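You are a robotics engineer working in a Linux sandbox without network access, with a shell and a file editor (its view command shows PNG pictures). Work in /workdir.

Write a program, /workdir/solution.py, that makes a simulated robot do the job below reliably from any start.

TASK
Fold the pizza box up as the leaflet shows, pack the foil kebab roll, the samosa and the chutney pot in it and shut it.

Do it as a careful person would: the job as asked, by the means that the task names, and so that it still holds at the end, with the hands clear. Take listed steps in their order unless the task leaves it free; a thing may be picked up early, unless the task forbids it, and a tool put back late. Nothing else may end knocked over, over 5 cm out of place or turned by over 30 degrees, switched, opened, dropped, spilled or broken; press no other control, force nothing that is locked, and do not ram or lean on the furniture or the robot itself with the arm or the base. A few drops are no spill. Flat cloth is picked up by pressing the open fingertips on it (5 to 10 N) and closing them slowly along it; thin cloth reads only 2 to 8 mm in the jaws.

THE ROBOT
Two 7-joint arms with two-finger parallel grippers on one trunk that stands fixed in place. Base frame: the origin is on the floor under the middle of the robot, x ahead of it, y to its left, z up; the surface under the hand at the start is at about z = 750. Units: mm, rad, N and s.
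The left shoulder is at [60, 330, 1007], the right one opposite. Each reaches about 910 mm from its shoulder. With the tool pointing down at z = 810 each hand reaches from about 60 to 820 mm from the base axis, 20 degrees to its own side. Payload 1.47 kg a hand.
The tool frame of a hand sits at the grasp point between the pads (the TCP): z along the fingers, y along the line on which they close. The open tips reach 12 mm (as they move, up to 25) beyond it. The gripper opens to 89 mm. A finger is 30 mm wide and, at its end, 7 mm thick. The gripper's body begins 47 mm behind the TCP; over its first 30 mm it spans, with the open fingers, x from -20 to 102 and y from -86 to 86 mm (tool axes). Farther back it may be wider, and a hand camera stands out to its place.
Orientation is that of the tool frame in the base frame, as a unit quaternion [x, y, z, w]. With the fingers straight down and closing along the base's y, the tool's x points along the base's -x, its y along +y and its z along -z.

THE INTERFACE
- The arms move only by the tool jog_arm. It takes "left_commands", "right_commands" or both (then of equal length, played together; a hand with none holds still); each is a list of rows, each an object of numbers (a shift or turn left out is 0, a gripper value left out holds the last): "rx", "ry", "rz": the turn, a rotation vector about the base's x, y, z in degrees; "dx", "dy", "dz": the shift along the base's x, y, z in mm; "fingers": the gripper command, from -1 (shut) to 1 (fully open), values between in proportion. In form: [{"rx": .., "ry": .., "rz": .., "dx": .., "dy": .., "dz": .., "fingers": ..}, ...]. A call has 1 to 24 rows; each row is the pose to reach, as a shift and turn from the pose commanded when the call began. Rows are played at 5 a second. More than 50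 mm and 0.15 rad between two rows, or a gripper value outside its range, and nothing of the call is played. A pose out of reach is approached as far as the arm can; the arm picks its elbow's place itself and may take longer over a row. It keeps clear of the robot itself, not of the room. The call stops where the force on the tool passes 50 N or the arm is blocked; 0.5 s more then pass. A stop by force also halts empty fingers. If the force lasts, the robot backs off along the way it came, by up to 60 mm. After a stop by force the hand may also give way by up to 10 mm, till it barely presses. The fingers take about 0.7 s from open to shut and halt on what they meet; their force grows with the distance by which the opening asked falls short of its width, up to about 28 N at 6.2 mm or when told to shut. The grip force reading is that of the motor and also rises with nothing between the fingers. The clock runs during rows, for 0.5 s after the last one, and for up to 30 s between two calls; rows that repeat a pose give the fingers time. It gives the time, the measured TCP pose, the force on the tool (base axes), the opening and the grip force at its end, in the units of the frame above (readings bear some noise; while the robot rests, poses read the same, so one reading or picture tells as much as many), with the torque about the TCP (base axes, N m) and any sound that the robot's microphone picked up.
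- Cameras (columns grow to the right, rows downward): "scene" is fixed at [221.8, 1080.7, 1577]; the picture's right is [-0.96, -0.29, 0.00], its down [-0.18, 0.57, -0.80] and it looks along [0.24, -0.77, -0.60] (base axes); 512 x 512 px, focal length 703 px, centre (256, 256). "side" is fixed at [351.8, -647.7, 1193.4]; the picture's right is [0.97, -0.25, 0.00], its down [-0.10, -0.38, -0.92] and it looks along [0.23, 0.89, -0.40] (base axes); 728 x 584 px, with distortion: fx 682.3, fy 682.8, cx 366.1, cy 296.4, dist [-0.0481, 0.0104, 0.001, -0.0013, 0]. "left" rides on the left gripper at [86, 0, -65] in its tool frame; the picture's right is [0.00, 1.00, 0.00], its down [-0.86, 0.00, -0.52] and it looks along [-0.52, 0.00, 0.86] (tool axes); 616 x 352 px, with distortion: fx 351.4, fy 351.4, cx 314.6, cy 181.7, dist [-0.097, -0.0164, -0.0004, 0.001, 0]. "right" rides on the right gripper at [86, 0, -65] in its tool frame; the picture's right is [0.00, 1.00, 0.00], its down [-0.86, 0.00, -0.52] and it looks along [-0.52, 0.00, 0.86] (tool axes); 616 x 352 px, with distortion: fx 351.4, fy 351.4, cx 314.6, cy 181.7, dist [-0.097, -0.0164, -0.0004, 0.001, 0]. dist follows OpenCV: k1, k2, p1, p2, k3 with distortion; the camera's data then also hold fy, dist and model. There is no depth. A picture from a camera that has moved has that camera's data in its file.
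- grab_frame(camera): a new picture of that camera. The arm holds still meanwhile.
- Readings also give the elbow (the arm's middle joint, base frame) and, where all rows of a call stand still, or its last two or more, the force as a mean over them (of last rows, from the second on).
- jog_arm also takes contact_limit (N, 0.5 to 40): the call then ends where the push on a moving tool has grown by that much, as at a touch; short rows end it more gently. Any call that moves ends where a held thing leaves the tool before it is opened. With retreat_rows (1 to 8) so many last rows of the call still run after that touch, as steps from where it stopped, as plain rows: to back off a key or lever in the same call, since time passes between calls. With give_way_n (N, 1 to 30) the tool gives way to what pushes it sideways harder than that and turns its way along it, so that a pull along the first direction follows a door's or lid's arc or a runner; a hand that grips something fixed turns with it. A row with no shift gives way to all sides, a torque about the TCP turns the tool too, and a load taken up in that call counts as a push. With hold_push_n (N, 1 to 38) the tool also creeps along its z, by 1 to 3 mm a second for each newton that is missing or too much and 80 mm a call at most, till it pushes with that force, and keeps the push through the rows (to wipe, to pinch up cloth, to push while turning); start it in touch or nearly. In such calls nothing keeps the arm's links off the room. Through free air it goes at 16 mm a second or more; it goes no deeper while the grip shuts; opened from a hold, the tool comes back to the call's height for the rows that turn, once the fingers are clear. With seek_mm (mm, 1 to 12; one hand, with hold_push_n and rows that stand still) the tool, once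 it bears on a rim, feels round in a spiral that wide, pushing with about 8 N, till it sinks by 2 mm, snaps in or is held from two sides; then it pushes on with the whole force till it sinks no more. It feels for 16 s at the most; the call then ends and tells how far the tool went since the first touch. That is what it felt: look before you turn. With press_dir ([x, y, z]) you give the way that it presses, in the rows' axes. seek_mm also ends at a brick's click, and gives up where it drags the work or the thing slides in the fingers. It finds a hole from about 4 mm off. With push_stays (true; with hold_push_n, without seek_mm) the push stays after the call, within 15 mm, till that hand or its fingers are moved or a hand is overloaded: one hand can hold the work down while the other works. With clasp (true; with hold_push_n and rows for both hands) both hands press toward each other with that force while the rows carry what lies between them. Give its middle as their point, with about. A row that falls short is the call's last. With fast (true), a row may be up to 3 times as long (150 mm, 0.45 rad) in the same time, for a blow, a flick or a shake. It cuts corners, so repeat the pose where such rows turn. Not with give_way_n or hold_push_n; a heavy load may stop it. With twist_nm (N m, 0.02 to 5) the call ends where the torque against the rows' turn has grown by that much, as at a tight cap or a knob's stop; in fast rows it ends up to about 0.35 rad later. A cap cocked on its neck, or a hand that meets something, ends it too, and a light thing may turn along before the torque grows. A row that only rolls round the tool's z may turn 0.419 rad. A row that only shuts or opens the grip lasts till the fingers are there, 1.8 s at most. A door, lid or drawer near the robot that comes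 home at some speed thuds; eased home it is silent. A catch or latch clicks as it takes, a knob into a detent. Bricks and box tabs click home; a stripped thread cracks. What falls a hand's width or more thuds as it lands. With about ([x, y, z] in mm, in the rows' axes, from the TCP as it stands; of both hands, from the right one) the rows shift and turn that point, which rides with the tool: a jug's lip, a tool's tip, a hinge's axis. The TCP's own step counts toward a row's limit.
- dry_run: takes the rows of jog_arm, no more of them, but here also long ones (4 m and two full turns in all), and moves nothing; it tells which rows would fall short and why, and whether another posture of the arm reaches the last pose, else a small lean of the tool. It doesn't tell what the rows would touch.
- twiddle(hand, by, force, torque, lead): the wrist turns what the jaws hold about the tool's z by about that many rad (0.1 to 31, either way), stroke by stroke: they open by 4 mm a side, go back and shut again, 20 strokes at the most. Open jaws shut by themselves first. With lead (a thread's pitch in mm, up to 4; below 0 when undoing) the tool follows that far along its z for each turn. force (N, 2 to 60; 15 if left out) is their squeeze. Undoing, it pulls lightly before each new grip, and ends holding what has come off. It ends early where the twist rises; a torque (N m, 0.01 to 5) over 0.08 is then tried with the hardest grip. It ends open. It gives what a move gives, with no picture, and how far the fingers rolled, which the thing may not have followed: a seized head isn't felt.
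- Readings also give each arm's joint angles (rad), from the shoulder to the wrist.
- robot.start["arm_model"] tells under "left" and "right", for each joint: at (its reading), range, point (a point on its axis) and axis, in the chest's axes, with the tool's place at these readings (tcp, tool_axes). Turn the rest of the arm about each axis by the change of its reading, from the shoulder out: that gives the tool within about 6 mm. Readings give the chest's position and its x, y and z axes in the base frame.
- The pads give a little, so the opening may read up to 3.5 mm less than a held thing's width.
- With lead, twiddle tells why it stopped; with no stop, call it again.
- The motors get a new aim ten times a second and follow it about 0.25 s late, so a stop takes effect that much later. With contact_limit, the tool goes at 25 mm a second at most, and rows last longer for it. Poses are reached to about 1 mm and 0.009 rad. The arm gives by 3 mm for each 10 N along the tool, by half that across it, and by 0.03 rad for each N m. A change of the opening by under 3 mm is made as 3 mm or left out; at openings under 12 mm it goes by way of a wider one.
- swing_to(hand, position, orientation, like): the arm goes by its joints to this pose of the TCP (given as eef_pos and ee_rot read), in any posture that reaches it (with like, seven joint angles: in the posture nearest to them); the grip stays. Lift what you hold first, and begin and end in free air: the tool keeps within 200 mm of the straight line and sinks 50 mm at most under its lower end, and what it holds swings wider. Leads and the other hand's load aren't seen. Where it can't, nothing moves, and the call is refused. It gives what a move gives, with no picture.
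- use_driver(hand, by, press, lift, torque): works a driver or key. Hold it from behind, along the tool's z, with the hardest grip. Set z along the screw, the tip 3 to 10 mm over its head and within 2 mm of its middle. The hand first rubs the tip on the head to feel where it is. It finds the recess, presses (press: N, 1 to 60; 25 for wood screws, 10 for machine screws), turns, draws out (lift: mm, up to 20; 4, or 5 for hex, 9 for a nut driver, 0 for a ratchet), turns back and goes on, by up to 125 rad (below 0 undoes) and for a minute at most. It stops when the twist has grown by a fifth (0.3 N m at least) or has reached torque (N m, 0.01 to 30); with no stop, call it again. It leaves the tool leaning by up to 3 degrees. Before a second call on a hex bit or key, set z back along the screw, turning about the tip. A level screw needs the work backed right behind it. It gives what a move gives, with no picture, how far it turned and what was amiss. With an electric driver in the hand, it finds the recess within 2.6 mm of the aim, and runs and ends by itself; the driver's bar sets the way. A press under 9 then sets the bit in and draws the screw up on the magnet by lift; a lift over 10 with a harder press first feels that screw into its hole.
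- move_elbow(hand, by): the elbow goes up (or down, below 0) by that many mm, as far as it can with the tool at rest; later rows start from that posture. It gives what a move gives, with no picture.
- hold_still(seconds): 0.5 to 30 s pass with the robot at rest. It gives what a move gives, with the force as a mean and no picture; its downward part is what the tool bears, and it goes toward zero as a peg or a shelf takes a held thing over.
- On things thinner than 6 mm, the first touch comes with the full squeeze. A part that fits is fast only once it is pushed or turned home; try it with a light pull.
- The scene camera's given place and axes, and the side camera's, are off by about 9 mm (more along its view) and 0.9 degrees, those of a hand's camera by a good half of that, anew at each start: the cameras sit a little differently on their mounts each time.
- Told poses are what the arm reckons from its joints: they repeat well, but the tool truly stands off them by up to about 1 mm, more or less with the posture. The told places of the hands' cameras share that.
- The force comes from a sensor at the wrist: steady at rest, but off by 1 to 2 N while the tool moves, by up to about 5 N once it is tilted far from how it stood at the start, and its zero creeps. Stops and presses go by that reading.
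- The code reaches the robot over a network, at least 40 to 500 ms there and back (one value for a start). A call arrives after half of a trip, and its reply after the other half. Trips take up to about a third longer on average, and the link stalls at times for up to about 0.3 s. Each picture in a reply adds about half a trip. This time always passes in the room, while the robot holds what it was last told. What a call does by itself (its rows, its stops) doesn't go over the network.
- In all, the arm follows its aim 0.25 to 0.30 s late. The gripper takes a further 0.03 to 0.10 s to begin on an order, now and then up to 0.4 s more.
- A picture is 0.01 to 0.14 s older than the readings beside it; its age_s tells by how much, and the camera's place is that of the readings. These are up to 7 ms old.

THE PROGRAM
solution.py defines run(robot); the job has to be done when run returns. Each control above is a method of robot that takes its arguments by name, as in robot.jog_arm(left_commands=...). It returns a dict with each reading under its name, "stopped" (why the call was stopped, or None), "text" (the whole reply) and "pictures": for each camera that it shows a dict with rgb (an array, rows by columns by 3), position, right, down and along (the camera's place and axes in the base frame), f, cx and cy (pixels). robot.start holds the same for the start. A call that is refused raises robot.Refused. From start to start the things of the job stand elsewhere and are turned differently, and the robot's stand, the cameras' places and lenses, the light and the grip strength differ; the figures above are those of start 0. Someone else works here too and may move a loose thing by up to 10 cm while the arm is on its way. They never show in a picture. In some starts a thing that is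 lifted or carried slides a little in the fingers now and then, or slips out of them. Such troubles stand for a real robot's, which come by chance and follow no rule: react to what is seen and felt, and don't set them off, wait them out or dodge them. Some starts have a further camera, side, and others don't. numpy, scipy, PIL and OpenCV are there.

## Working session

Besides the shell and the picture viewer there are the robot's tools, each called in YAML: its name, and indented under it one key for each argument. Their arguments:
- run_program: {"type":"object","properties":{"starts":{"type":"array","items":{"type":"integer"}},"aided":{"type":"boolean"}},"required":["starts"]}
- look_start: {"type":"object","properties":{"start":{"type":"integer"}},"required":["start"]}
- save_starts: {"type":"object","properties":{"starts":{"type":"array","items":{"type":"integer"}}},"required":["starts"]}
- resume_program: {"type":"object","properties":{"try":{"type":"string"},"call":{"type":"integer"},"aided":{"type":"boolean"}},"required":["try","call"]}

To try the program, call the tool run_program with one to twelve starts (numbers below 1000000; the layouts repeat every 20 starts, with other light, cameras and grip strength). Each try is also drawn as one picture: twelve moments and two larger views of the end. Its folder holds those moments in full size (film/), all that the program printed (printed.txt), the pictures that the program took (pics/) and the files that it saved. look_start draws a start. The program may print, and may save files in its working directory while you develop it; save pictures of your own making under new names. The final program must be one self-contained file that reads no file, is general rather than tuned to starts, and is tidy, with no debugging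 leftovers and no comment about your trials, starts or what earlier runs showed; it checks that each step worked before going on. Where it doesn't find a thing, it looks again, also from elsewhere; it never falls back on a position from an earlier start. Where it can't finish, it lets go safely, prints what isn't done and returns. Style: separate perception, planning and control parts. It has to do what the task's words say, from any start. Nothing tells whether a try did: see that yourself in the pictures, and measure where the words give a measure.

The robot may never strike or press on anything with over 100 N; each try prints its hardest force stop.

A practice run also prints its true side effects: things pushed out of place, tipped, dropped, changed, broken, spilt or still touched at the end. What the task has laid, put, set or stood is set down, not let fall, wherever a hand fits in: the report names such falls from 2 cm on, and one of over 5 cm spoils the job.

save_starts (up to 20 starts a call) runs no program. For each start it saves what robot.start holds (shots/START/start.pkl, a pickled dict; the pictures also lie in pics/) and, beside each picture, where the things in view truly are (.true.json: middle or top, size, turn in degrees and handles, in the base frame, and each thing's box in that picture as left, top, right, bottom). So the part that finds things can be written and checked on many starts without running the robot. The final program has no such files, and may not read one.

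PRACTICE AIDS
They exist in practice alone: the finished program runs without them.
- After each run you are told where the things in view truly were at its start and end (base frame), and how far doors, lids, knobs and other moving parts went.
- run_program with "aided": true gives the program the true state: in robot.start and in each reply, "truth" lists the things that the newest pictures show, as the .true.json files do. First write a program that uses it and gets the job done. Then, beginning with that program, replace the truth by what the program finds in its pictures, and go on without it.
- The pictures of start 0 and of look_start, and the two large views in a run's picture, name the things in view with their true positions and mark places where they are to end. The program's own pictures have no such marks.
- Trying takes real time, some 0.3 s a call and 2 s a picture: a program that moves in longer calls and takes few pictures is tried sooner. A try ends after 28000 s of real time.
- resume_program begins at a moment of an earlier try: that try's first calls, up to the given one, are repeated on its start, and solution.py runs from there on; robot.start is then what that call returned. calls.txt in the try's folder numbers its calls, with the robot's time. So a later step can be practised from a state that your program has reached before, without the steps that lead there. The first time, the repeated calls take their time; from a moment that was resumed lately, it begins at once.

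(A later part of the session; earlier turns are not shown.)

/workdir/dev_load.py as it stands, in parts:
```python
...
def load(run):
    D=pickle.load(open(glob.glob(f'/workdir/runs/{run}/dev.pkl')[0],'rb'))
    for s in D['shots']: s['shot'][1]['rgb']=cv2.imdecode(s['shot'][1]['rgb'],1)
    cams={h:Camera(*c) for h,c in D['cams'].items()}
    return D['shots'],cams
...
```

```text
truly, at the start (base frame, mm): pizza box middle [527.0, 47.0, 751.0], turned 20.0 degrees; foil kebab roll middle [748.0, -9.0, 764.0], turned 103.0 degrees; pizza box inside top [526.0, 48.0, 753.0], turned 20.0 degrees; samosa middle [692.0, 252.0, 764.0], turned -146.0 degrees; chutney pot middle [742.0, -125.0, 764.0], turned 102.0 degrees; pizza box lid middle [444.0, 274.0, 751.0], turned to 0.0 degrees (shut 90.0, open 0.0); pizza box back wall middle [484.0, 163.0, 751.0], turned to 0.0 degrees (shut 90.0, open 0.0); pizza box right lid wing middle [544.0, 314.0, 751.0], turned to 0.0 degrees (shut 90.0, open 0.0); pizza box left lid wing middle [341.0, 240.0, 751.0], turned to 0.0 degrees (shut 90.0, open 0.0); pizza box lid flap middle [405.0, 380.0, 751.0], turned to 0.0 degrees (shut 90.0, open 0.0); toothpick holder middle [429.0, -261.0, 764.0], turned -46.0 degrees; holder cap middle [404.0, -284.0, 764.0], turned -49.0 degrees; pizza box left front ear middle [457.0, -109.0, 751.0], turned to -0.0 degrees (shut 90.0, open 0.0); pizza box right back ear middle [596.0, 202.0, 751.0], turned to 0.0 degrees (shut 90.0, open 0.0); pizza box left back ear middle [374.0, 122.0, 751.0], turned to 0.0 degrees (shut 90.0, open 0.0); pizza box inner wall middle [589.0, -125.0, 751.0], turned to -0.0 degrees (shut 90.0, open 0.0)
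truly, at the end (base frame, mm): pizza box middle [471.0, 1.0, 751.0], turned 13.0 degrees; foil kebab roll middle [503.0, 30.0, 767.0], turned 105.0 degrees; pizza box inside top [471.0, 2.0, 753.0], turned 13.0 degrees; samosa middle [424.0, 31.0, 767.0], turned 163.0 degrees; chutney pot middle [443.0, -31.0, 767.0], turned 85.0 degrees; holder cap middle [404.0, -284.0, 764.0], turned -49.0 degrees; toothpick holder middle [429.0, -261.0, 764.0], turned -46.0 degrees; pizza box left front ear middle [432.0, -105.0, 778.0], turned to 89.6 degrees (shut 90.0, open 0.0); pizza box wall top middle [493.0, -90.0, 804.0], turned to 93.6 degrees (shut 90.0, open 0.0); curry plate middle [446.0, -417.0, 764.0], turned -50.0 degrees; pizza box front wall middle [493.0, -94.0, 778.0], turned to 89.5 degrees (shut 90.0, open 0.0); pizza box inner wall middle [492.0, -87.0, 778.0], turned to 85.6 degrees (shut 90.0, open 0.0); pizza box lid flap middle [490.0, -80.0, 776.0], turned to 98.3 degrees (shut 90.0, open 0.0); jug lid middle [632.0, -502.0, 970.0], turned 28.0 degrees; pizza box left side middle [382.0, -21.0, 778.0], turned to 89.9 degrees (shut 90.0, open 0.0); pizza box left lid wing middle [385.0, -18.0, 780.0], turned to 88.0 degrees (shut 90.0, open 0.0)
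truly, parts that move: pizza box lid turns from 90 (shut) to 0 (open) degrees: 0 at the start, -1.3 to 91.5 on the way, 91.5 at the end; pizza box back wall turns from 90 (shut) to 0 (open) degrees: 0 at the start, -0.1 to 90.5 on the way, 90.5 at the end; pizza box right lid wing turns from 90 (shut) to 0 (open) degrees: 0 at the start, 0 to 97.2 on the way, 88 at the end; pizza box left lid wing turns from 90 (shut) to 0 (open) degrees: 0 at the start, -0.1 to 95 on the way, 88 at the end; pizza box lid flap turns from 90 (shut) to 0 (open) degrees: 0 at the start, 0 to 169.4 on the way, 98.3 at the end; pizza box left front ear turns from 90 (shut) to 0 (open) degrees: -0 at the start, -75.5 to 152.9 on the way, 89.6 at the end; pizza box right back ear turns from 90 (shut) to 0 (open) degrees: 0 at the start, -76 to 152.7 on the way, 90 at the end; pizza box left back ear turns from 90 (shut) to 0 (open) degrees: 0 at the start, -75.5 to 152.5 on the way, 90 at the end
The box is packed and shut.

start 78: the program ran to its end; ended at 1076 s after 613 calls; force stops 0; side effects: none; picture: runs/104_start78/film.png
truly, at the start (base frame, mm): pizza box middle [582.0, -84.0, 751.0], turned 23.0 degrees; foil kebab roll middle [781.0, -116.0, 764.0], turned 100.0 degrees; pizza box inside top [582.0, -82.0, 753.0], turned 23.0 degrees; samosa middle [757.0, 78.0, 764.0], turned -158.0 degrees; chutney pot middle [788.0, -232.0, 764.0], turned -94.0 degrees; pizza box left lid wing middle [389.0, 101.0, 751.0], turned to 0.0 degrees (shut 90.0, open 0.0); holder cap middle [454.0, -334.0, 764.0], turned -49.0 degrees; toothpick holder middle [479.0, -311.0, 764.0], turned -46.0 degrees; pizza box lid middle [489.0, 139.0, 751.0], turned to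 0.0 degrees (shut 90.0, open 0.0); pizza box left back ear middle [426.0, -16.0, 751.0], turned to 0.0 degrees (shut 90.0, open 0.0); pizza box lid flap middle [446.0, 244.0, 751.0], turned to 0.0 degrees (shut 90.0, open 0.0); pizza box left front ear middle [521.0, -242.0, 751.0], turned to -0.0 degrees (shut 90.0, open 0.0); pizza box left side middle [473.0, -129.0, 751.0], turned to 0.0 degrees (shut 90.0, open 0.0); pizza box back wall middle [535.0, 30.0, 751.0], turned to -0.0 degrees (shut 90.0, open 0.0); pizza box right lid wing middle [588.0, 184.0, 751.0], turned to 0.0 degrees (shut 90.0, open 0.0); curry plate middle [496.0, -467.0, 764.0], turned -50.0 degrees
truly, at the end (base frame, mm): pizza box middle [532.0, 100.0, 751.0], turned 21.0 degrees; foil kebab roll middle [562.0, 132.0, 767.0], turned 112.0 degrees; pizza box inside top [532.0, 101.0, 753.0], turned 21.0 degrees; samosa middle [488.0, 131.0, 767.0], turned -69.0 degrees; chutney pot middle [509.0, 65.0, 767.0], turned -103.0 degrees; holder cap middle [454.0, -334.0, 764.0], turned -49.0 degrees; toothpick holder middle [479.0, -311.0, 764.0], turned -46.0 degrees; pizza box left back ear middle [441.0, 164.0, 778.0], turned to 90.0 degrees (shut 90.0, open 0.0); pizza box back wall middle [498.0, 190.0, 778.0], turned to 90.5 degrees (shut 90.0, open 0.0); pizza box right back ear middle [557.0, 209.0, 778.0], turned to 90.0 degrees (shut 90.0, open 0.0); curry plate middle [496.0, -467.0, 764.0], turned -50.0 degrees; pizza box lid middle [531.0, 104.0, 802.0], turned to 91.3 degrees (shut 90.0, open 0.0); pizza box left lid wing middle [450.0, 70.0, 781.0], turned to 88.0 degrees (shut 90.0, open 0.0); pizza box left side middle [447.0, 67.0, 778.0], turned to 89.9 degrees (shut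 90.0, open 0.0); pizza box left front ear middle [508.0, -10.0, 778.0], turned to 89.6 degrees (shut 90.0, open 0.0)
truly, parts that move: pizza box left lid wing turns from 90 (shut) to 0 (open) degrees: 0 at the start, -1.3 to 94.7 on the way, 88 at the end; pizza box lid turns from 90 (shut) to 0 (open) degrees: 0 at the start, -1.4 to 91.3 on the way, 91.3 at the end; pizza box left back ear turns from 90 (shut) to 0 (open) degrees: 0 at the start, -74.4 to 151.7 on the way, 90 at the end; pizza box lid flap turns from 90 (shut) to 0 (open) degrees: 0 at the start, 0 to 170 on the way, 98.5 at the end; pizza box left front ear turns from 90 (shut) to 0 (open) degrees: -0 at the start, -74.4 to 151.9 on the way, 89.6 at the end; pizza box left side turns from 90 (shut) to 0 (open) degrees: 0 at the start, 0 to 159.8 on the way, 89.9 at the end; pizza box back wall turns from 90 (shut) to 0 (open) degrees: -0 at the start, -0.3 to 90.5 on the way, 90.5 at the end; pizza box right lid wing turns from 90 (shut) to 0 (open) degrees: 0 at the start, 0 to 93.7 on the way, 88 at the end
The box is packed and shut.

start 79: the program ran to its end; ended at 978 s after 590 calls; force stops 0; side effects: none; picture: runs/104_start79/film.png
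truly, at the start (base frame, mm): pizza box middle [465.0, 43.0, 751.0], turned 25.0 degrees; foil kebab roll middle [687.0, 94.0, 764.0], turned -80.0 degrees; pizza box inside top [464.0, 44.0, 753.0], turned 25.0 degrees; samosa middle [615.0, 278.0, 764.0], turned 127.0 degrees; chutney pot middle [689.0, -121.0, 764.0], turned -179.0 degrees; toothpick holder middle [379.0, -211.0, 764.0], turned -46.0 degrees; pizza box left front ear middle [410.0, -118.0, 751.0], turned to -0.0 degrees (shut 90.0, open 0.0); holder cap middle [354.0, -234.0, 764.0], turned -49.0 degrees; pizza box back wall middle [412.0, 154.0, 751.0], turned to -0.0 degrees (shut 90.0, open 0.0); pizza box wall top middle [530.0, -96.0, 751.0], turned to -0.0 degrees (shut 90.0, open 0.0); pizza box inner wall middle [543.0, -122.0, 751.0], turned to -0.0 degrees (shut 90.0, open 0.0); pizza box lid middle [361.0, 261.0, 751.0], turned to 0.0 degrees (shut 90.0, open 0.0); pizza box front wall middle [517.0, -69.0, 751.0], turned to -0.0 degrees (shut 90.0, open 0.0); peach saucer middle [545.0, -245.0, 761.0], turned -90.0 degrees; pizza box right back ear middle [519.0, 204.0, 751.0], turned to 0.0 degrees (shut 90.0, open 0.0); pizza box right lid wing middle [458.0, 310.0, 751.0], turned to 0.0 degrees (shut 90.0, open 0.0)
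truly, at the end (base frame, mm): pizza box middle [416.0, -48.0, 751.0], turned 8.0 degrees; foil kebab roll middle [453.0, -22.0, 767.0], turned -81.0 degrees; pizza box inside top [416.0, -46.0, 753.0], turned 8.0 degrees; samosa middle [371.0, -10.0, 767.0], turned 98.0 degrees; chutney pot middle [386.0, -79.0, 767.0], turned 134.0 degrees; holder cap middle [354.0, -234.0, 764.0], turned -49.0 degrees; pizza box wall top middle [430.0, -140.0, 804.0], turned to 93.6 degrees (shut 90.0, open 0.0); toothpick holder middle [379.0, -211.0, 764.0], turned -46.0 degrees; jug lid middle [582.0, -452.0, 970.0], turned 28.0 degrees; pizza box left front ear middle [368.0, -149.0, 778.0], turned to 89.6 degrees (shut 90.0, open 0.0); curry plate middle [396.0, -367.0, 764.0], turned -50.0 degrees; pizza box front wall middle [430.0, -143.0, 778.0], turned to 89.5 degrees (shut 90.0, open 0.0); pizza box inner wall middle [429.0, -136.0, 778.0], turned to 85.6 degrees (shut 90.0, open 0.0); pizza box lid flap middle [428.0, -129.0, 777.0], turned to 99.3 degrees (shut 90.0, open 0.0); pizza box left lid wing middle [329.0, -59.0, 780.0], turned to 88.1 degrees (shut 90.0, open 0.0); pizza box left side middle [326.0, -61.0, 778.0], turned to 89.9 degrees (shut 90.0, open 0.0)
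truly, parts that move: pizza box left front ear turns from 90 (shut) to 0 (open) degrees: -0 at the start, -75.5 to 151 on the way, 89.6 at the end; pizza box back wall turns from 90 (shut) to 0 (open) degrees: -0 at the start, -0.1 to 90.5 on the way, 90.5 at the end; pizza box wall top turns from 90 (shut) to 0 (open) degrees: -0 at the start, -0 to 97.8 on the way, 93.6 at the end; pizza box inner wall turns from 90 (shut) to 0 (open) degrees: -0 at the start, -0 to 110.1 on the way, 85.6 at the end; pizza box lid turns from 90 (shut) to 0 (open) degrees: 0 at the start, -1.1 to 91.5 on the way, 91.5 at the end; pizza box front wall turns from 90 (shut) to 0 (open) degrees: -0 at the start, -0.1 to 90.6 on the way, 89.5 at the end; pizza box right back ear turns from 90 (shut) to 0 (open) degrees: 0 at the start, -77.4 to 150 on the way, 90 at the end; pizza box right lid wing turns from 90 (shut) to 0 (open) degrees: 0 at the start, 0 to 97.5 on the way, 88 at the end
The box is packed and shut.
```

```bash
cd /workdir; python3 - <<'EOF'
import pickle,glob
for f in sorted(glob.glob('runs/104_start*/dev.pkl')):
    d=pickle.load(open(f,'rb')); last={}; out=[]
    for s in d['shots']:
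        for n,t in s['truth'].items():
            if n.startswith('pizza') or n in('foil kebab roll','samosa','chutney pot'): continue
            v=(t.get('centre'),t.get('yaw'),t.get('tilt'))
            if n in last and last[n]!=v: out.append(f"{s['n']} {s['step'][:18]} {n} {last[n]}->{v}")
            last[n]=v
    print(f[5:16],len(out),*out[:5],sep=' | ')
EOF
```

```text
104_start60 | 11 | 106 fold the other sid bread crumb ([760.0, 350.0, 752.0], -90.0, 0)->([764.0, 337.0, 752.0], -40.0, 0) | 110 fold the other sid bread crumb ([764.0, 337.0, 752.0], -40.0, 0)->([748.0, 347.0, 752.0], 60.0, 0) | 134 fold the back ears bread crumb ([748.0, 347.0, 752.0], 60.0, 0)->([760.0, 350.0, 752.0], -90.0, 0) | 342 fold the lid's rig bread crumb ([760.0, 350.0, 752.0], -90.0, 0)->([767.0, 361.0, 752.0], 10.0, 0) | 373 fold the lid's fla bread crumb ([767.0, 361.0, 752.0], 10.0, 0)->([748.0, 347.0, 752.0], 60.0, 0)
104_start62 | 13 | 54 fold one side up toothpick holder ([429.0, -261.0, 764.0], -46.0, 90)->([429.0, -261.0, 764.0], 134.0, 90) | 72 fold the other sid holder cap ([404.0, -284.0, 764.0], -49.0, 90)->([405.0, -285.0, 764.0], 134.0, 90) | 72 fold the other sid bread crumb ([767.0, 261.0, 752.0], 10.0, 0)->([764.0, 237.0, 752.0], -40.0, 0) | 77 fold the other sid bread crumb ([764.0, 237.0, 752.0], -40.0, 0)->([748.0, 247.0, 752.0], 60.0, 0) | 111 fold the other sid bread crumb ([748.0, 247.0, 752.0], 60.0, 0)->([767.0, 261.0, 752.0], 10.0, 0)
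104_start63 | 6 | 111 fold the other sid bread crumb ([698.0, 297.0, 752.0], 60.0, 0)->([710.0, 300.0, 752.0], -90.0, 0) | 353 fold the lid's rig bread crumb ([710.0, 300.0, 752.0], -90.0, 0)->([717.0, 311.0, 752.0], 10.0, 0) | 520 pack the samosa tumbler ([630.0, 445.0, 796.0], -90.0, 0)->([935.0, 300.0, 796.0], -90.0, 0) | 520 pack the samosa bread crumb ([717.0, 311.0, 752.0], 10.0, 0)->([710.0, 300.0, 752.0], -90.0, 0) | 522 pack the samosa tumbler ([935.0, 300.0, 796.0], -90.0, 0)->([630.0, 445.0, 796.0], -90.0, 0)
104_start67 | 7 | 78 fold the other sid bread crumb ([764.0, 187.0, 752.0], -40.0, 0)->([748.0, 197.0, 752.0], 60.0, 0) | 113 fold the other sid bread crumb ([748.0, 197.0, 752.0], 60.0, 0)->([767.0, 211.0, 752.0], 10.0, 0) | 329 fold the lid's rig bread crumb ([767.0, 211.0, 752.0], 10.0, 0)->([764.0, 187.0, 752.0], -40.0, 0) | 334 fold the lid's rig bread crumb ([764.0, 187.0, 752.0], -40.0, 0)->([767.0, 211.0, 752.0], 10.0, 0) | 361 fold the lid's fla bread crumb ([767.0, 211.0, 752.0], 10.0, 0)->([748.0, 197.0, 752.0], 60.0, 0)
104_start72 | 8 | 78 fold the other sid bread crumb ([764.0, 237.0, 752.0], -40.0, 0)->([748.0, 247.0, 752.0], 60.0, 0) | 112 fold the other sid bread crumb ([748.0, 247.0, 752.0], 60.0, 0)->([760.0, 250.0, 752.0], -90.0, 0) | 332 fold the lid's rig bread crumb ([760.0, 250.0, 752.0], -90.0, 0)->([748.0, 247.0, 752.0], 60.0, 0) | 498 pack the samosa tumbler ([680.0, 395.0, 796.0], -90.0, 0)->([985.0, 250.0, 796.0], -90.0, 0) | 500 pack the samosa bread crumb ([748.0, 247.0, 752.0], 60.0, 0)->([760.0, 250.0, 752.0], -90.0, 0)
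104_start73 | 9 | 78 fold the other sid bread crumb ([764.0, 237.0, 752.0], -40.0, 0)->([748.0, 247.0, 752.0], 60.0, 0) | 111 fold the other sid bread crumb ([748.0, 247.0, 752.0], 60.0, 0)->([767.0, 261.0, 752.0], 10.0, 0) | 330 fold the lid's rig bread crumb ([767.0, 261.0, 752.0], 10.0, 0)->([760.0, 250.0, 752.0], -90.0, 0) | 361 fold the lid's fla bread crumb ([760.0, 250.0, 752.0], -90.0, 0)->([748.0, 247.0, 752.0], 60.0, 0) | 497 pack the samosa tumbler ([680.0, 395.0, 796.0], -90.0, 0)->([985.0, 250.0, 796.0], -90.0, 0)
104_start78 | 5 | 78 fold the other sid bread crumb ([814.0, 187.0, 752.0], -40.0, 0)->([798.0, 197.0, 752.0], 60.0, 0) | 112 fold the other sid bread crumb ([798.0, 197.0, 752.0], 60.0, 0)->([817.0, 211.0, 752.0], 10.0, 0) | 332 fold the lid's rig bread crumb ([817.0, 211.0, 752.0], 10.0, 0)->([798.0, 197.0, 752.0], 60.0, 0) | 496 pack the foil keba bread crumb ([798.0, 197.0, 752.0], 60.0, 0)->([810.0, 200.0, 752.0], -90.0, 0) | 544 pack the chutney p chicken scrap ([830.0, -382.0, 765.0], -117.0, 9)->([851.0, -409.0, 767.0], -70.0, 6)
104_start79 | 7 | 109 fold the other sid bread crumb ([698.0, 297.0, 752.0], 60.0, 0)->([710.0, 300.0, 752.0], -90.0, 0) | 328 fold the lid's rig bread crumb ([710.0, 300.0, 752.0], -90.0, 0)->([717.0, 311.0, 752.0], 10.0, 0) | 361 fold the lid's fla bread crumb ([717.0, 311.0, 752.0], 10.0, 0)->([710.0, 300.0, 752.0], -90.0, 0) | 477 pack the foil keba tumbler ([630.0, 445.0, 796.0], -90.0, 0)->([935.0, 300.0, 796.0], -90.0, 0) | 492 pack the samosa tumbler ([935.0, 300.0, 796.0], -90.0, 0)->([630.0, 445.0, 796.0], -90.0, 0)
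104_start81 | 8 | 14 find the blank and chicken scrap ([701.0, -309.0, 767.0], -70.0, 6)->([680.0, -282.0, 765.0], -117.0, 9) | 112 fold the other sid bread crumb ([648.0, 297.0, 752.0], 60.0, 0)->([667.0, 311.0, 752.0], 10.0, 0) | 151 fold the back ears bread crumb ([667.0, 311.0, 752.0], 10.0, 0)->([660.0, 300.0, 752.0], -90.0, 0) | 329 fold the lid's rig bread crumb ([660.0, 300.0, 752.0], -90.0, 0)->([667.0, 311.0, 752.0], 10.0, 0) | 362 fold the lid's fla bread crumb ([667.0, 311.0, 752.0], 10.0, 0)->([648.0, 297.0, 752.0], 60.0, 0)
104_start85 | 3 | 110 fold the other sid bread crumb ([798.0, 297.0, 752.0], 60.0, 0)->([810.0, 300.0, 752.0], -90.0, 0) | 496 pack the samosa bread crumb ([810.0, 300.0, 752.0], -90.0, 0)->([817.0, 311.0, 752.0], 10.0, 0) | 523 pack the chutney p chicken scrap ([851.0, -309.0, 767.0], -70.0, 6)->([830.0, -282.0, 765.0], -117.0, 9)
104_start88 | 6 | 77 fold the other sid bread crumb ([764.0, 237.0, 752.0], -40.0, 0)->([748.0, 247.0, 752.0], 60.0, 0) | 112 fold the other sid bread crumb ([748.0, 247.0, 752.0], 60.0, 0)->([767.0, 261.0, 752.0], 10.0, 0) | 328 fold the lid's rig bread crumb ([767.0, 261.0, 752.0], 10.0, 0)->([748.0, 247.0, 752.0], 60.0, 0) | 495 pack the samosa tumbler ([680.0, 395.0, 796.0], -90.0, 0)->([985.0, 250.0, 796.0], -90.0, 0) | 497 pack the samosa bread crumb ([748.0, 247.0, 752.0], 60.0, 0)->([760.0, 250.0, 752.0], -90.0, 0)
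104_start91 | 7 | 10 find the blank and chicken scrap ([680.0, -232.0, 765.0], -117.0, 9)->([701.0, -259.0, 767.0], -70.0, 6) | 14 find the blank and jug lid ([532.0, -402.0, 970.0], 28.0, 0)->([601.0, -570.0, 997.0], 2.0, 0) | 14 find the blank and chicken scrap ([701.0, -259.0, 767.0], -70.0, 6)->([680.0, -232.0, 765.0], -117.0, 9) | 20 fold one side up jug lid ([601.0, -570.0, 997.0], 2.0, 0)->([532.0, -402.0, 970.0], 28.0, 0) | 147 fold the back ears bread crumb ([660.0, 350.0, 752.0], -90.0, 0)->([667.0, 361.0, 752.0], 10.0, 0)
```

View /workdir/runs/104_start62/film.png

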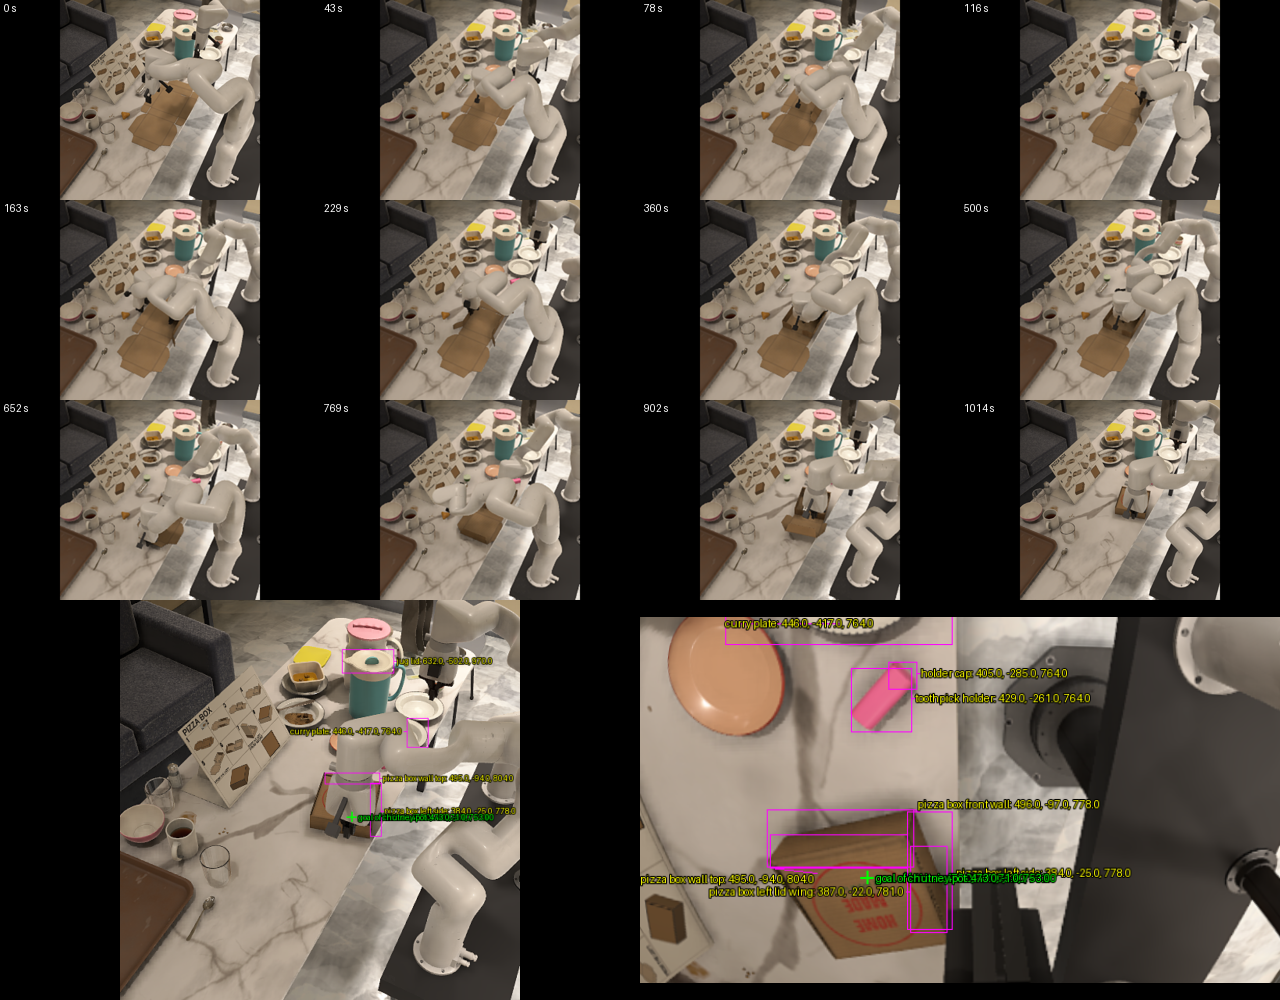

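```bash
cd /workdir; ls; wc -l src/*.py; cat build.py
```

```text
build.py
dev_base.py
dev_flap.py
dev_load.py
dev_tail.py
e1.py
e2.py
e3.py
ed.py
exp.py
exp_028.py
exp_043.py
kin.py
lg.sh
mkset.py
mkx.py
mky.py
mont.py
p.py
p1.py
p2.py
pics
plan20.py
runs
shots
sm.sh
solution.py
src
start0
t.py
t10.py
t11.py
t12.py
t13.py
t14.py
t15.py
t16.py
t17.py
t18.py
t19.py
t2.py
t20.py
t21.py
t22.py
t23.py
t24.py
t25.py
t26.py
t27.py
t28.py
t29.py
t3.py
t30.py
t31.py
t32.py
t33.py
t4.py
t5.py
t6.py
t7.py
t8.py
t9.py
util.py
v
v.png
   95 src/10_geometry.py
  238 src/20_models.py
  245 src/30_perception.py
  163 src/35_table.py
  368 src/40_planning.py
  188 src/50_control.py
   93 src/52_watch.py
  305 src/55_skills.py
  389 src/60_job.py
 2084 total
"""build.py final | build.py [key=value ...]  (steps=range(..), tries=, true_food=1, resume=RUN:stepindex)"""
import glob,sys,pickle,zlib,base64
src=''.join(open(f).read() for f in sorted(glob.glob('/workdir/src/*.py')))
if sys.argv[1:]!=['final']:
    opt={}
    for a in sys.argv[1:]:
        k,v=a.split('=',1)
        if k=='resume':
            r,i=v.split(':'); st=pickle.load(open(glob.glob(f'/workdir/runs/{r}*/dev.pkl')[0],'rb'))['states']
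            t=[k for k in st if i in k][0]; opt['state']=base64.b64encode(zlib.compress(st[t])).decode(); print(t,'call',pickle.loads(st[t])['calls'])
        else:
            opt[k]=eval(v); opt[k]=list(opt[k]) if isinstance(opt[k],range) else opt[k]
    src+=f'\nOPT = {opt!r}\n'+open('/workdir/dev_tail.py').read()
    if opt.get('exp'): src+=open(f"/workdir/{opt['exp']}.py").read()
compile(src,'solution.py','exec'); open('/workdir/solution.py','w').write(src); print(src.count('\n'),'lines')
```

```bash
cd /workdir; cat src/60_job.py
```

```text
# ======================================================================================
# The job
# ======================================================================================

class Job:
    """The leaflet's steps, the packing and the shutting. A step that fails is tried anew."""

    TRIES = 4

    def __init__(self, robot):
        self.rig = Rig(robot)
        self.watch = Watch(self.rig)
        self.shunned = []       # places of the box at which an arm did not get to the work of this step
        self.set_down = set()   # the foods that a hand has set down in the box

    @property
    def box(self):
        return self.watch.box

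    @property
    def planner(self):
        return Planner(self.rig.arms, self.watch.table, self.shunned)

    def steps(self):
        return [("find the blank and the foods", self.watch.survey),
                ("fold one side up", self.fold_first_side),
                ("fold the other side up", self.fold_second_side),
                *((f"fold the {end} ears in", partial(self.fold_ears, end)) for end in END_PINS),
                ("stand the front wall up and roll it over", self.roll_front),
                *((f"fold the lid's {fold.name} up", partial(self.fold_flap, fold, LID_WORK)) for fold in LID_FLAPS),
                ("raise the lid", self.raise_lid),
                *((f"pack the {kind.name}", partial(self.pack, KINDS[:i + 1])) for i, kind in enumerate(KINDS)),
                ("shut the lid", self.shut_lid)]

    def carry_out(self):
        steps = self.steps()
        while steps and self.attempt(*steps[0]):
            steps.pop(0)
        self.withdraw()
        print("Not done: " + "; ".join(title for title, _ in steps) if steps else "The box is packed and shut.")

    def attempt(self, title, step):
        self.shunned.clear()
        for count in range(self.TRIES):
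            try:
                if count and self.watch.table:
                    self.withdraw()
                    self.watch.find_again()
                step()
                return True
            except Setback as setback:
                print(f"Setback in the step '{title}': {setback}")
                if isinstance(setback, OutOfReach):
                    self.shunned.append(self.box)
        return False

    def withdraw(self):
        """Let go of whatever is held or pressed, and take both hands clear."""
        self.rig.laden = False
        for hand in sorted(HANDS, key=self.rig.pressing.__contains__):
            for action in (self.rig.unpin, self.rig.let_go, partial(self.rig.rise, height=self.rig.CLEAR)):
                with suppress(Setback):
                    action(hand)
        for hand in (*HANDS, "left"):
            with suppress(Setback):
                self.rig.park(hand)

    def take_by_wall(self, side, goal=None):
        """Grip a side wall, which sets it upright; at wish, slide the box by it to a goal."""
        rig, low, high = self.rig, wall_spot(side), wall_spot(side, HOVER)
        rig.bring({low.hand: high.pose(self.box)})
        self.watch.follow(self.watch.views(low.hand))
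        rig.set_gap(low.hand, 36)
        rig.lower(low.hand, low.pose(self.box))
        rig.grip_card(low.hand)
        if goal:
            rig.move(low.hand, *map(low.pose, self.planner.route(self.box, goal)), step=15)
            self.watch.box = replace(goal, folds=self.box.folds)
        self.watch.box = self.box.folded({f"{side} side": 90})
        rig.set_gap(low.hand, 30)
        rig.move(low.hand, high.pose(self.box))
        rig.set_gap(low.hand, 0)
        self.watch.follow(self.watch.views(low.hand))

    def standing_sides(self):
        return [side for side in HANDS if self.box.fold(f"{side} side") > 79]

    def settle_box(self, work):
        """Slide the box to where the hands can do this work."""
        for _ in range(3):
            goal = self.planner.place(self.box, work)
            if goal is self.box:
                return
            self.take_by_wall(max(HANDS, key=lambda side: min(60, self.box.fold(f"{side} side"))), goal)
            if self.box.apart(goal) < 12:
                return
        raise Setback("the box would not go to its place")

    def pin_down(self, pin, force, lookout, brace=(0, 0, 0)):
        """Pin the card with one hand, and take a look at it with the other."""
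        rig = self.rig
        rig.bring({spot.hand: spot.at_height(HOVER).pose(self.box) for spot in (lookout, pin)})
        if self.watch.follow(self.watch.views(lookout.hand)) > 40:
            raise Setback("the box has been moved")
        rig.lower(pin.hand, pin.at_height(CARD + 3).pose(self.box))
        rig.pin(pin.hand, force, self.box.axes @ brace)
        if self.watch.follow(self.watch.views(lookout.hand)) > 15:
            raise Setback("the box has been moved")

    def fold_first_side(self):
        if not self.standing_sides():
            self.fold_flap(self.planner.first_fold(self.box))

    def fold_second_side(self):
        for side in HANDS:
            fold = side_fold(side, side)
            self.fold_flap(fold, TRAY_WORK + fold.pairs())
        for side in HANDS:
            self.take_by_wall(side)

    def fold_flap(self, fold, work=None):
        """Fold a flap, unless it stands already; at wish, slide the box to the place for some work first."""
        if self.box.fold(fold.name) > fold.rest - 14:
            return
        if work:
            self.settle_box(work)
        length = fold.panel.length
        lookout = fold.spot(length + 6, HOVER)
        self.pin_down(fold.pin, 37, lookout, fold.brace * fold.panel.outward)
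        finger = Finger(self.rig, self.box, fold.spot(0))
        finger.lower((length + 6, 0, 6))
        ears = [name for name, panel in PANELS.items() if panel.parent == fold.name]
        self.watch.expect({fold.name: self.box.fold(fold.name)})
        flat = self.box.fold(fold.name) < 12
        crease = finger.prise(length, length, (11, 22, 33)) if flat else finger.reach_under(length)
        if finger.push_up(crease, length) < 1.5 and flat:
            raise Setback(f"the {fold.name} did not come up with the finger")
        finger.push_over(crease, length, fold.over, fold.lean)
        self.watch.expect({fold.name: fold.rest, **dict.fromkeys(ears, -35)})
        self.rig.shift(finger.hand, 40 * UP)
        self.rig.move(finger.hand, lookout.pose(self.box))
        self.rig.unpin(fold.pin.hand)
        self.watch.follow(self.watch.views(finger.hand), doubt=[fold.name, *ears])
        if self.box.fold(fold.name) < fold.rest - 14:
            raise Setback(f"the {fold.name} did not stay up")

    def fold_ears(self, end):
        rig, pin = self.rig, END_PINS[end]
        sides = [side for side in ("right", "left") if self.box.fold(f"{side} {end} ear") < 70]
        if not sides:
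            return
        self.settle_box(TRAY_WORK)
        lookouts = [ear_spot(side, end, 0).at_height(HOVER) for side in sides]
        self.pin_down(pin, 16, lookouts[0])
        for side, lookout in zip(sides, lookouts):
            name, hand = f"{side} {end} ear", lookout.hand
            if lookout is not lookouts[0]:
                rig.move(hand, lookout.pose(self.box))
                self.watch.follow(self.watch.views(hand))

            def poses(*angles, clear=0):
                return [ear_spot(side, end, angle, clear).pose(self.box) for angle in angles]

            first = min(self.box.fold(name), 0) - 18
            rig.lower(hand, *poses(first, clear=8))
            rig.move(hand, *poses(*np.linspace(first, 158, 15)), step=14)
            jammed = norm(rig.force(hand)) > 9
            rig.wait(2.5)
            rig.move(hand, *poses(140, 120, 105), step=8)
            rig.move(hand, *poses(90, 72), step=3)
            rig.rise(hand, TABLE + 110)
            rig.move(hand, lookout.pose(self.box))
            self.watch.expect({name: 86})
            moved = self.watch.follow(self.watch.views(hand), doubt=[name])
            if jammed or moved > 14 or self.box.fold(name) < 70:
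                self.watch.expect({name: 0})
                raise Setback(f"the {name} did not go in")
        rig.unpin(pin.hand)

    def roll_front(self):
        rig = self.rig
        self.settle_box(TRAY_WORK)
        for side in HANDS:
            self.take_by_wall(side)
        self.watch.expect({name: self.box.fold(name) for name in FRONT_PANELS})
        roller = self.straddle_front()
        roller.roll()
        roller.latch()
        height = roller.press_home()
        rig.move(roller.HAND, FRONT.spot(40, HOVER).pose(self.box))
        rig.unpin(FRONT.pin.hand)
        self.watch.expect(dict.fromkeys(FRONT_PANELS, 90))
        self.watch.follow(self.watch.views(roller.HAND), doubt=["front wall", "wall top"])
        if self.box.fold("front wall") < 80 or not 50 < height < 60:
            raise Setback("the inner wall's tabs did not take")
        tray = [name for name in PANELS if name.endswith(("side", "ear", *FRONT_PANELS))]
        self.watch.lock({name: 86 if "back ear" in name else 90 for name in tray})

    def straddle_front(self):
        """Stand the front wall up from however it lies, and get the jaws round it and the inner wall."""
        rig, curl = self.rig, sum(map(self.box.fold, FRONT_PANELS))
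        if curl > 125:
            self.pin_down(FAR_PIN, 25, FRONT.spot(FRONT_LENGTH + 6))
            roller = WallRoller(rig, self.box, rig.force(WallRoller.HAND))
            roller.catch()
            return roller
        self.pin_down(FRONT.pin, 35, FRONT.spot(FRONT_LENGTH + 6), FRONT.brace * FRONT.panel.outward)
        finger = Finger(rig, self.box, FRONT.spot(0))
        finger.lower((FRONT_LENGTH + 6, 0, 6))
        crease = finger.prise(FRONT_LENGTH, 57.5, (10, 20, 30, 37, 43)) if curl < 10 else finger.reach_under(FRONT_LENGTH)
        finger.stand_front_up(crease)
        x, y, _ = self.box.at(-Y * (crease[0] + 0.8))
        roller = WallRoller(rig, replace(self.box, x=x, y=y), finger.zero)
        roller.straddle()
        return roller

    def raise_lid(self):
        """Break the back wall's crease in by swinging the lid up by a wing."""
        rig, hand = self.rig, wing_spot(0).hand
        if self.box.fold("back wall") > 15:
            return
        self.settle_box(LID_WORK)
        self.pin_down(LID_PIN, 20, wing_spot(0, 16, 55))

        def poses(*angles, out=0, off=0):
            return [wing_spot(angle, out, off).pose(self.box) for angle in angles]

        rig.move(hand, *poses(0, out=16, off=55), gap=55)
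        rig.move(hand, *poses(0, out=16), step=15, contact_limit=7)
        rig.move(hand, *poses(0), step=4, gap=20)
        rig.grip_card(hand)
        self.watch.expect({"back wall": 26, "lid": -1})
        rig.move(hand, *poses(*np.linspace(4, 76, 17)), step=14)
        rig.wait(2.5)
        rig.move(hand, *poses(*range(70, 29, -5)), step=12)
        rig.set_gap(hand, 14)
        rig.move(hand, *poses(30, out=16), step=4, gap=55)
        rig.move(hand, *poses(30, out=16, off=55), step=15)
        rig.unpin(LID_PIN.hand)
        rig.rise(hand, TABLE + 280, gap=0)
        self.watch.follow(self.watch.views(hand), doubt=["back wall"])
        if self.box.fold("back wall") < 15:
            raise Setback("the lid did not stay up")

    def pack(self, kinds):
        """Put those of the foods into the box that are not in it yet, and see that they all lie there."""
        watch = self.watch
        for kind in kinds:
            if kind.name not in watch.foods:
                raise Setback(f"the {kind.name} was not found")
            if kind.name not in self.set_down or not watch.foods[kind.name].lies_in(self.box):
                if not any(food.lies_in(self.box) for food in watch.foods.values()):
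                    self.settle_box(CLASP_WORK)
                self.make_room(kind)
                self.transfer(kind)
        lookout = Spot("left", (0, 15, HOVER), -90)
        self.rig.bring({lookout.hand: lookout.pose(self.box)})
        views = watch.views(lookout.hand)
        watch.follow(views)
        for kind in kinds:
            food = watch.spot_food(kind, views, self.box.origin, 75)
            if food is None or not food.lies_in(self.box):
                raise Setback(f"the {kind.name} does not lie in the box")

    def others(self, kind):
        return [food for food in self.watch.foods.values() if food.kind is not kind]

    def make_room(self, kind):
        """Slide a food that is hard to grip to where it is easier."""
        rig, watch = self.rig, self.watch
        for _ in range(3):
            slide = self.planner.slide(watch.foods[kind.name], self.box, self.others(kind))
            if slide is None:
                return
            press, shift = slide
            rig.bring({press.hand: press.hover(0)})
            food = watch.spot_food(kind, watch.views(press.hand), press.point, 125)
            if food and norm(food.centre - press.point) < 12:
                FoodHandler(rig, press.hand, kind).slide(replace(press, point=food.centre), shift)
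                rig.move(press.hand, press.hover(0))
                watch.spot_food(kind, watch.views(press.hand), press.point + shift, 60)

    def transfer(self, kind):
        """Carry a food into the box; if anything is in the way, put it back."""
        self.set_down.discard(kind.name)
        take, put = self.close_in(kind)
        way, height = self.planner.carriage(take, put, self.box)
        handler = FoodHandler(self.rig, take.hand, kind)
        try:
            handler.pick(take)
            handler.carry_along(way, height)
            if self.watch.follow(self.watch.views(OTHER[take.hand])) > 12:
                raise Setback("the box has been moved")
            handler.set_down(put)
            self.set_down.add(kind.name)
        except Setback:
            if self.rig.laden:
                self.rig.rise(take.hand, put.pose(kind.grip, height)[0][2])
                handler.carry_along([take], height)
                handler.set_down(take)
            raise

    def close_in(self, kind):
        """Bring an open hand over a food, looking from afar and then from near, and plan its transfer."""
        rig, watch = self.rig, self.watch
        others, gap = self.others(kind), kind.wide
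        take, put = self.planner.transfer(watch.foods[kind.name], self.box, others)
        low = False
        for _ in range(8):
            if low:
                rig.move(take.hand, take.pose(gap, back=55), gap=gap)
            else:
                rig.bring({take.hand: take.hover(gap)})
            food = watch.spot_food(kind, watch.views(take.hand), take.point, 25 if low else 125)
            if food is None and not low:
                break
            if food is None:
                low = False
                continue
            before = take
            take, put = self.planner.transfer(food, self.box, others, like=take)
            steady = take.hand == before.hand and norm(turn_between(take.axes, before.axes)) < 0.3
            if low and steady and norm(take.point - before.point) < 8:
                return take, put
            low = steady and norm(take.point - before.point) < 40
        raise Setback(f"the {kind.name} was lost from sight")

    def shut_lid(self):
        rig = self.rig
        if self.box.fold("lid") < 60:
            self.settle_box(CLASP_WORK)
            self.swing_lid_over()
        lookout = Spot("left", (0, -45, HOVER + 40), 0)
        rig.bring({lookout.hand: lookout.pose(self.box)})
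        self.watch.follow(self.watch.views(lookout.hand), doubt=["lid"])
        if self.box.fold("lid") < 60:
            raise Setback("the lid sprang open")
        finger = Finger(rig, self.box, lookout.at_height(0))
        finger.go((0, 0, 130))
        finger.zero = rig.force(finger.hand)
        for height in (110, 95, 85, 75, 68, 62, 58, 55, 53, 51):
            finger.go((0, 0, height), step=6)
            if finger.force[2] > 10:
                break
        rig.wait(2.5)
        finger.go((0, 0, 65), step=3)
        rig.move(finger.hand, Spot("left", (110, 0, HOVER), 0).pose(self.box))
        self.watch.expect({"lid": 90})
        self.watch.follow(self.watch.views(finger.hand), doubt=["lid"])
        if self.box.fold("lid") < 86:
            raise Setback("the lid does not stay shut")

    def swing_lid_over(self):
        """Clasp the wings upright between two fingers and carry the lid over until they are inside."""
        rig, watch = self.rig, self.watch

        def paths(*places):
            return {hand: [clasp_spot(hand, *place).pose(self.box) for place in places] for hand in HANDS}

        def beside(half_width, lift=0.0):
            return self.box.fold("back wall"), self.box.fold("lid"), 140, half_width, lift

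        # The right hand comes in from the front, under the left arm.
        rig.bring({"left": clasp_spot("left", *beside(128, 70)).pose(self.box),
                   "right": clasp_spot("right", *CLASP_END, 70, 110).pose(self.box)})
        rig.move_both(paths(beside(128, 70)), 22)
        if watch.follow(watch.views(*HANDS)) > 40:
            raise Setback("the box has been moved")
        rig.move_both(paths(beside(128, 60), beside(128)), 15, contact_limit=7)
        zero = {hand: rig.force(hand) for hand in HANDS}
        rig.move_both(paths(beside(100)), 8)
        rig.move_both(paths(beside(85.5)), 4)
        for stretch in SHUTTING:
            if stretch is not SHUTTING[0]:
                watch.follow(watch.views(*HANDS))
            if any((rig.force(hand) - zero[hand]) @ self.box.axes[:, 0] * SIDE[hand] < 1 for hand in HANDS):
                watch.expect({fold.name: fold.rest for fold in LID_FLAPS})
                raise Setback("a wing slipped from the fingers")
            watch.lock({"left wing": 90, "right wing": 90, "flap": 100})
            rig.move_both(paths(*stretch), 10)
            watch.expect({"back wall": min(stretch[-1][0] - 5, 88), "lid": stretch[-1][1]})
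        rig.move_both(paths((*CLASP_END, 96)), 3)
        rig.move_both(paths((*CLASP_END, 105, 40)))


def run(robot):
    Job(robot).carry_out()
```

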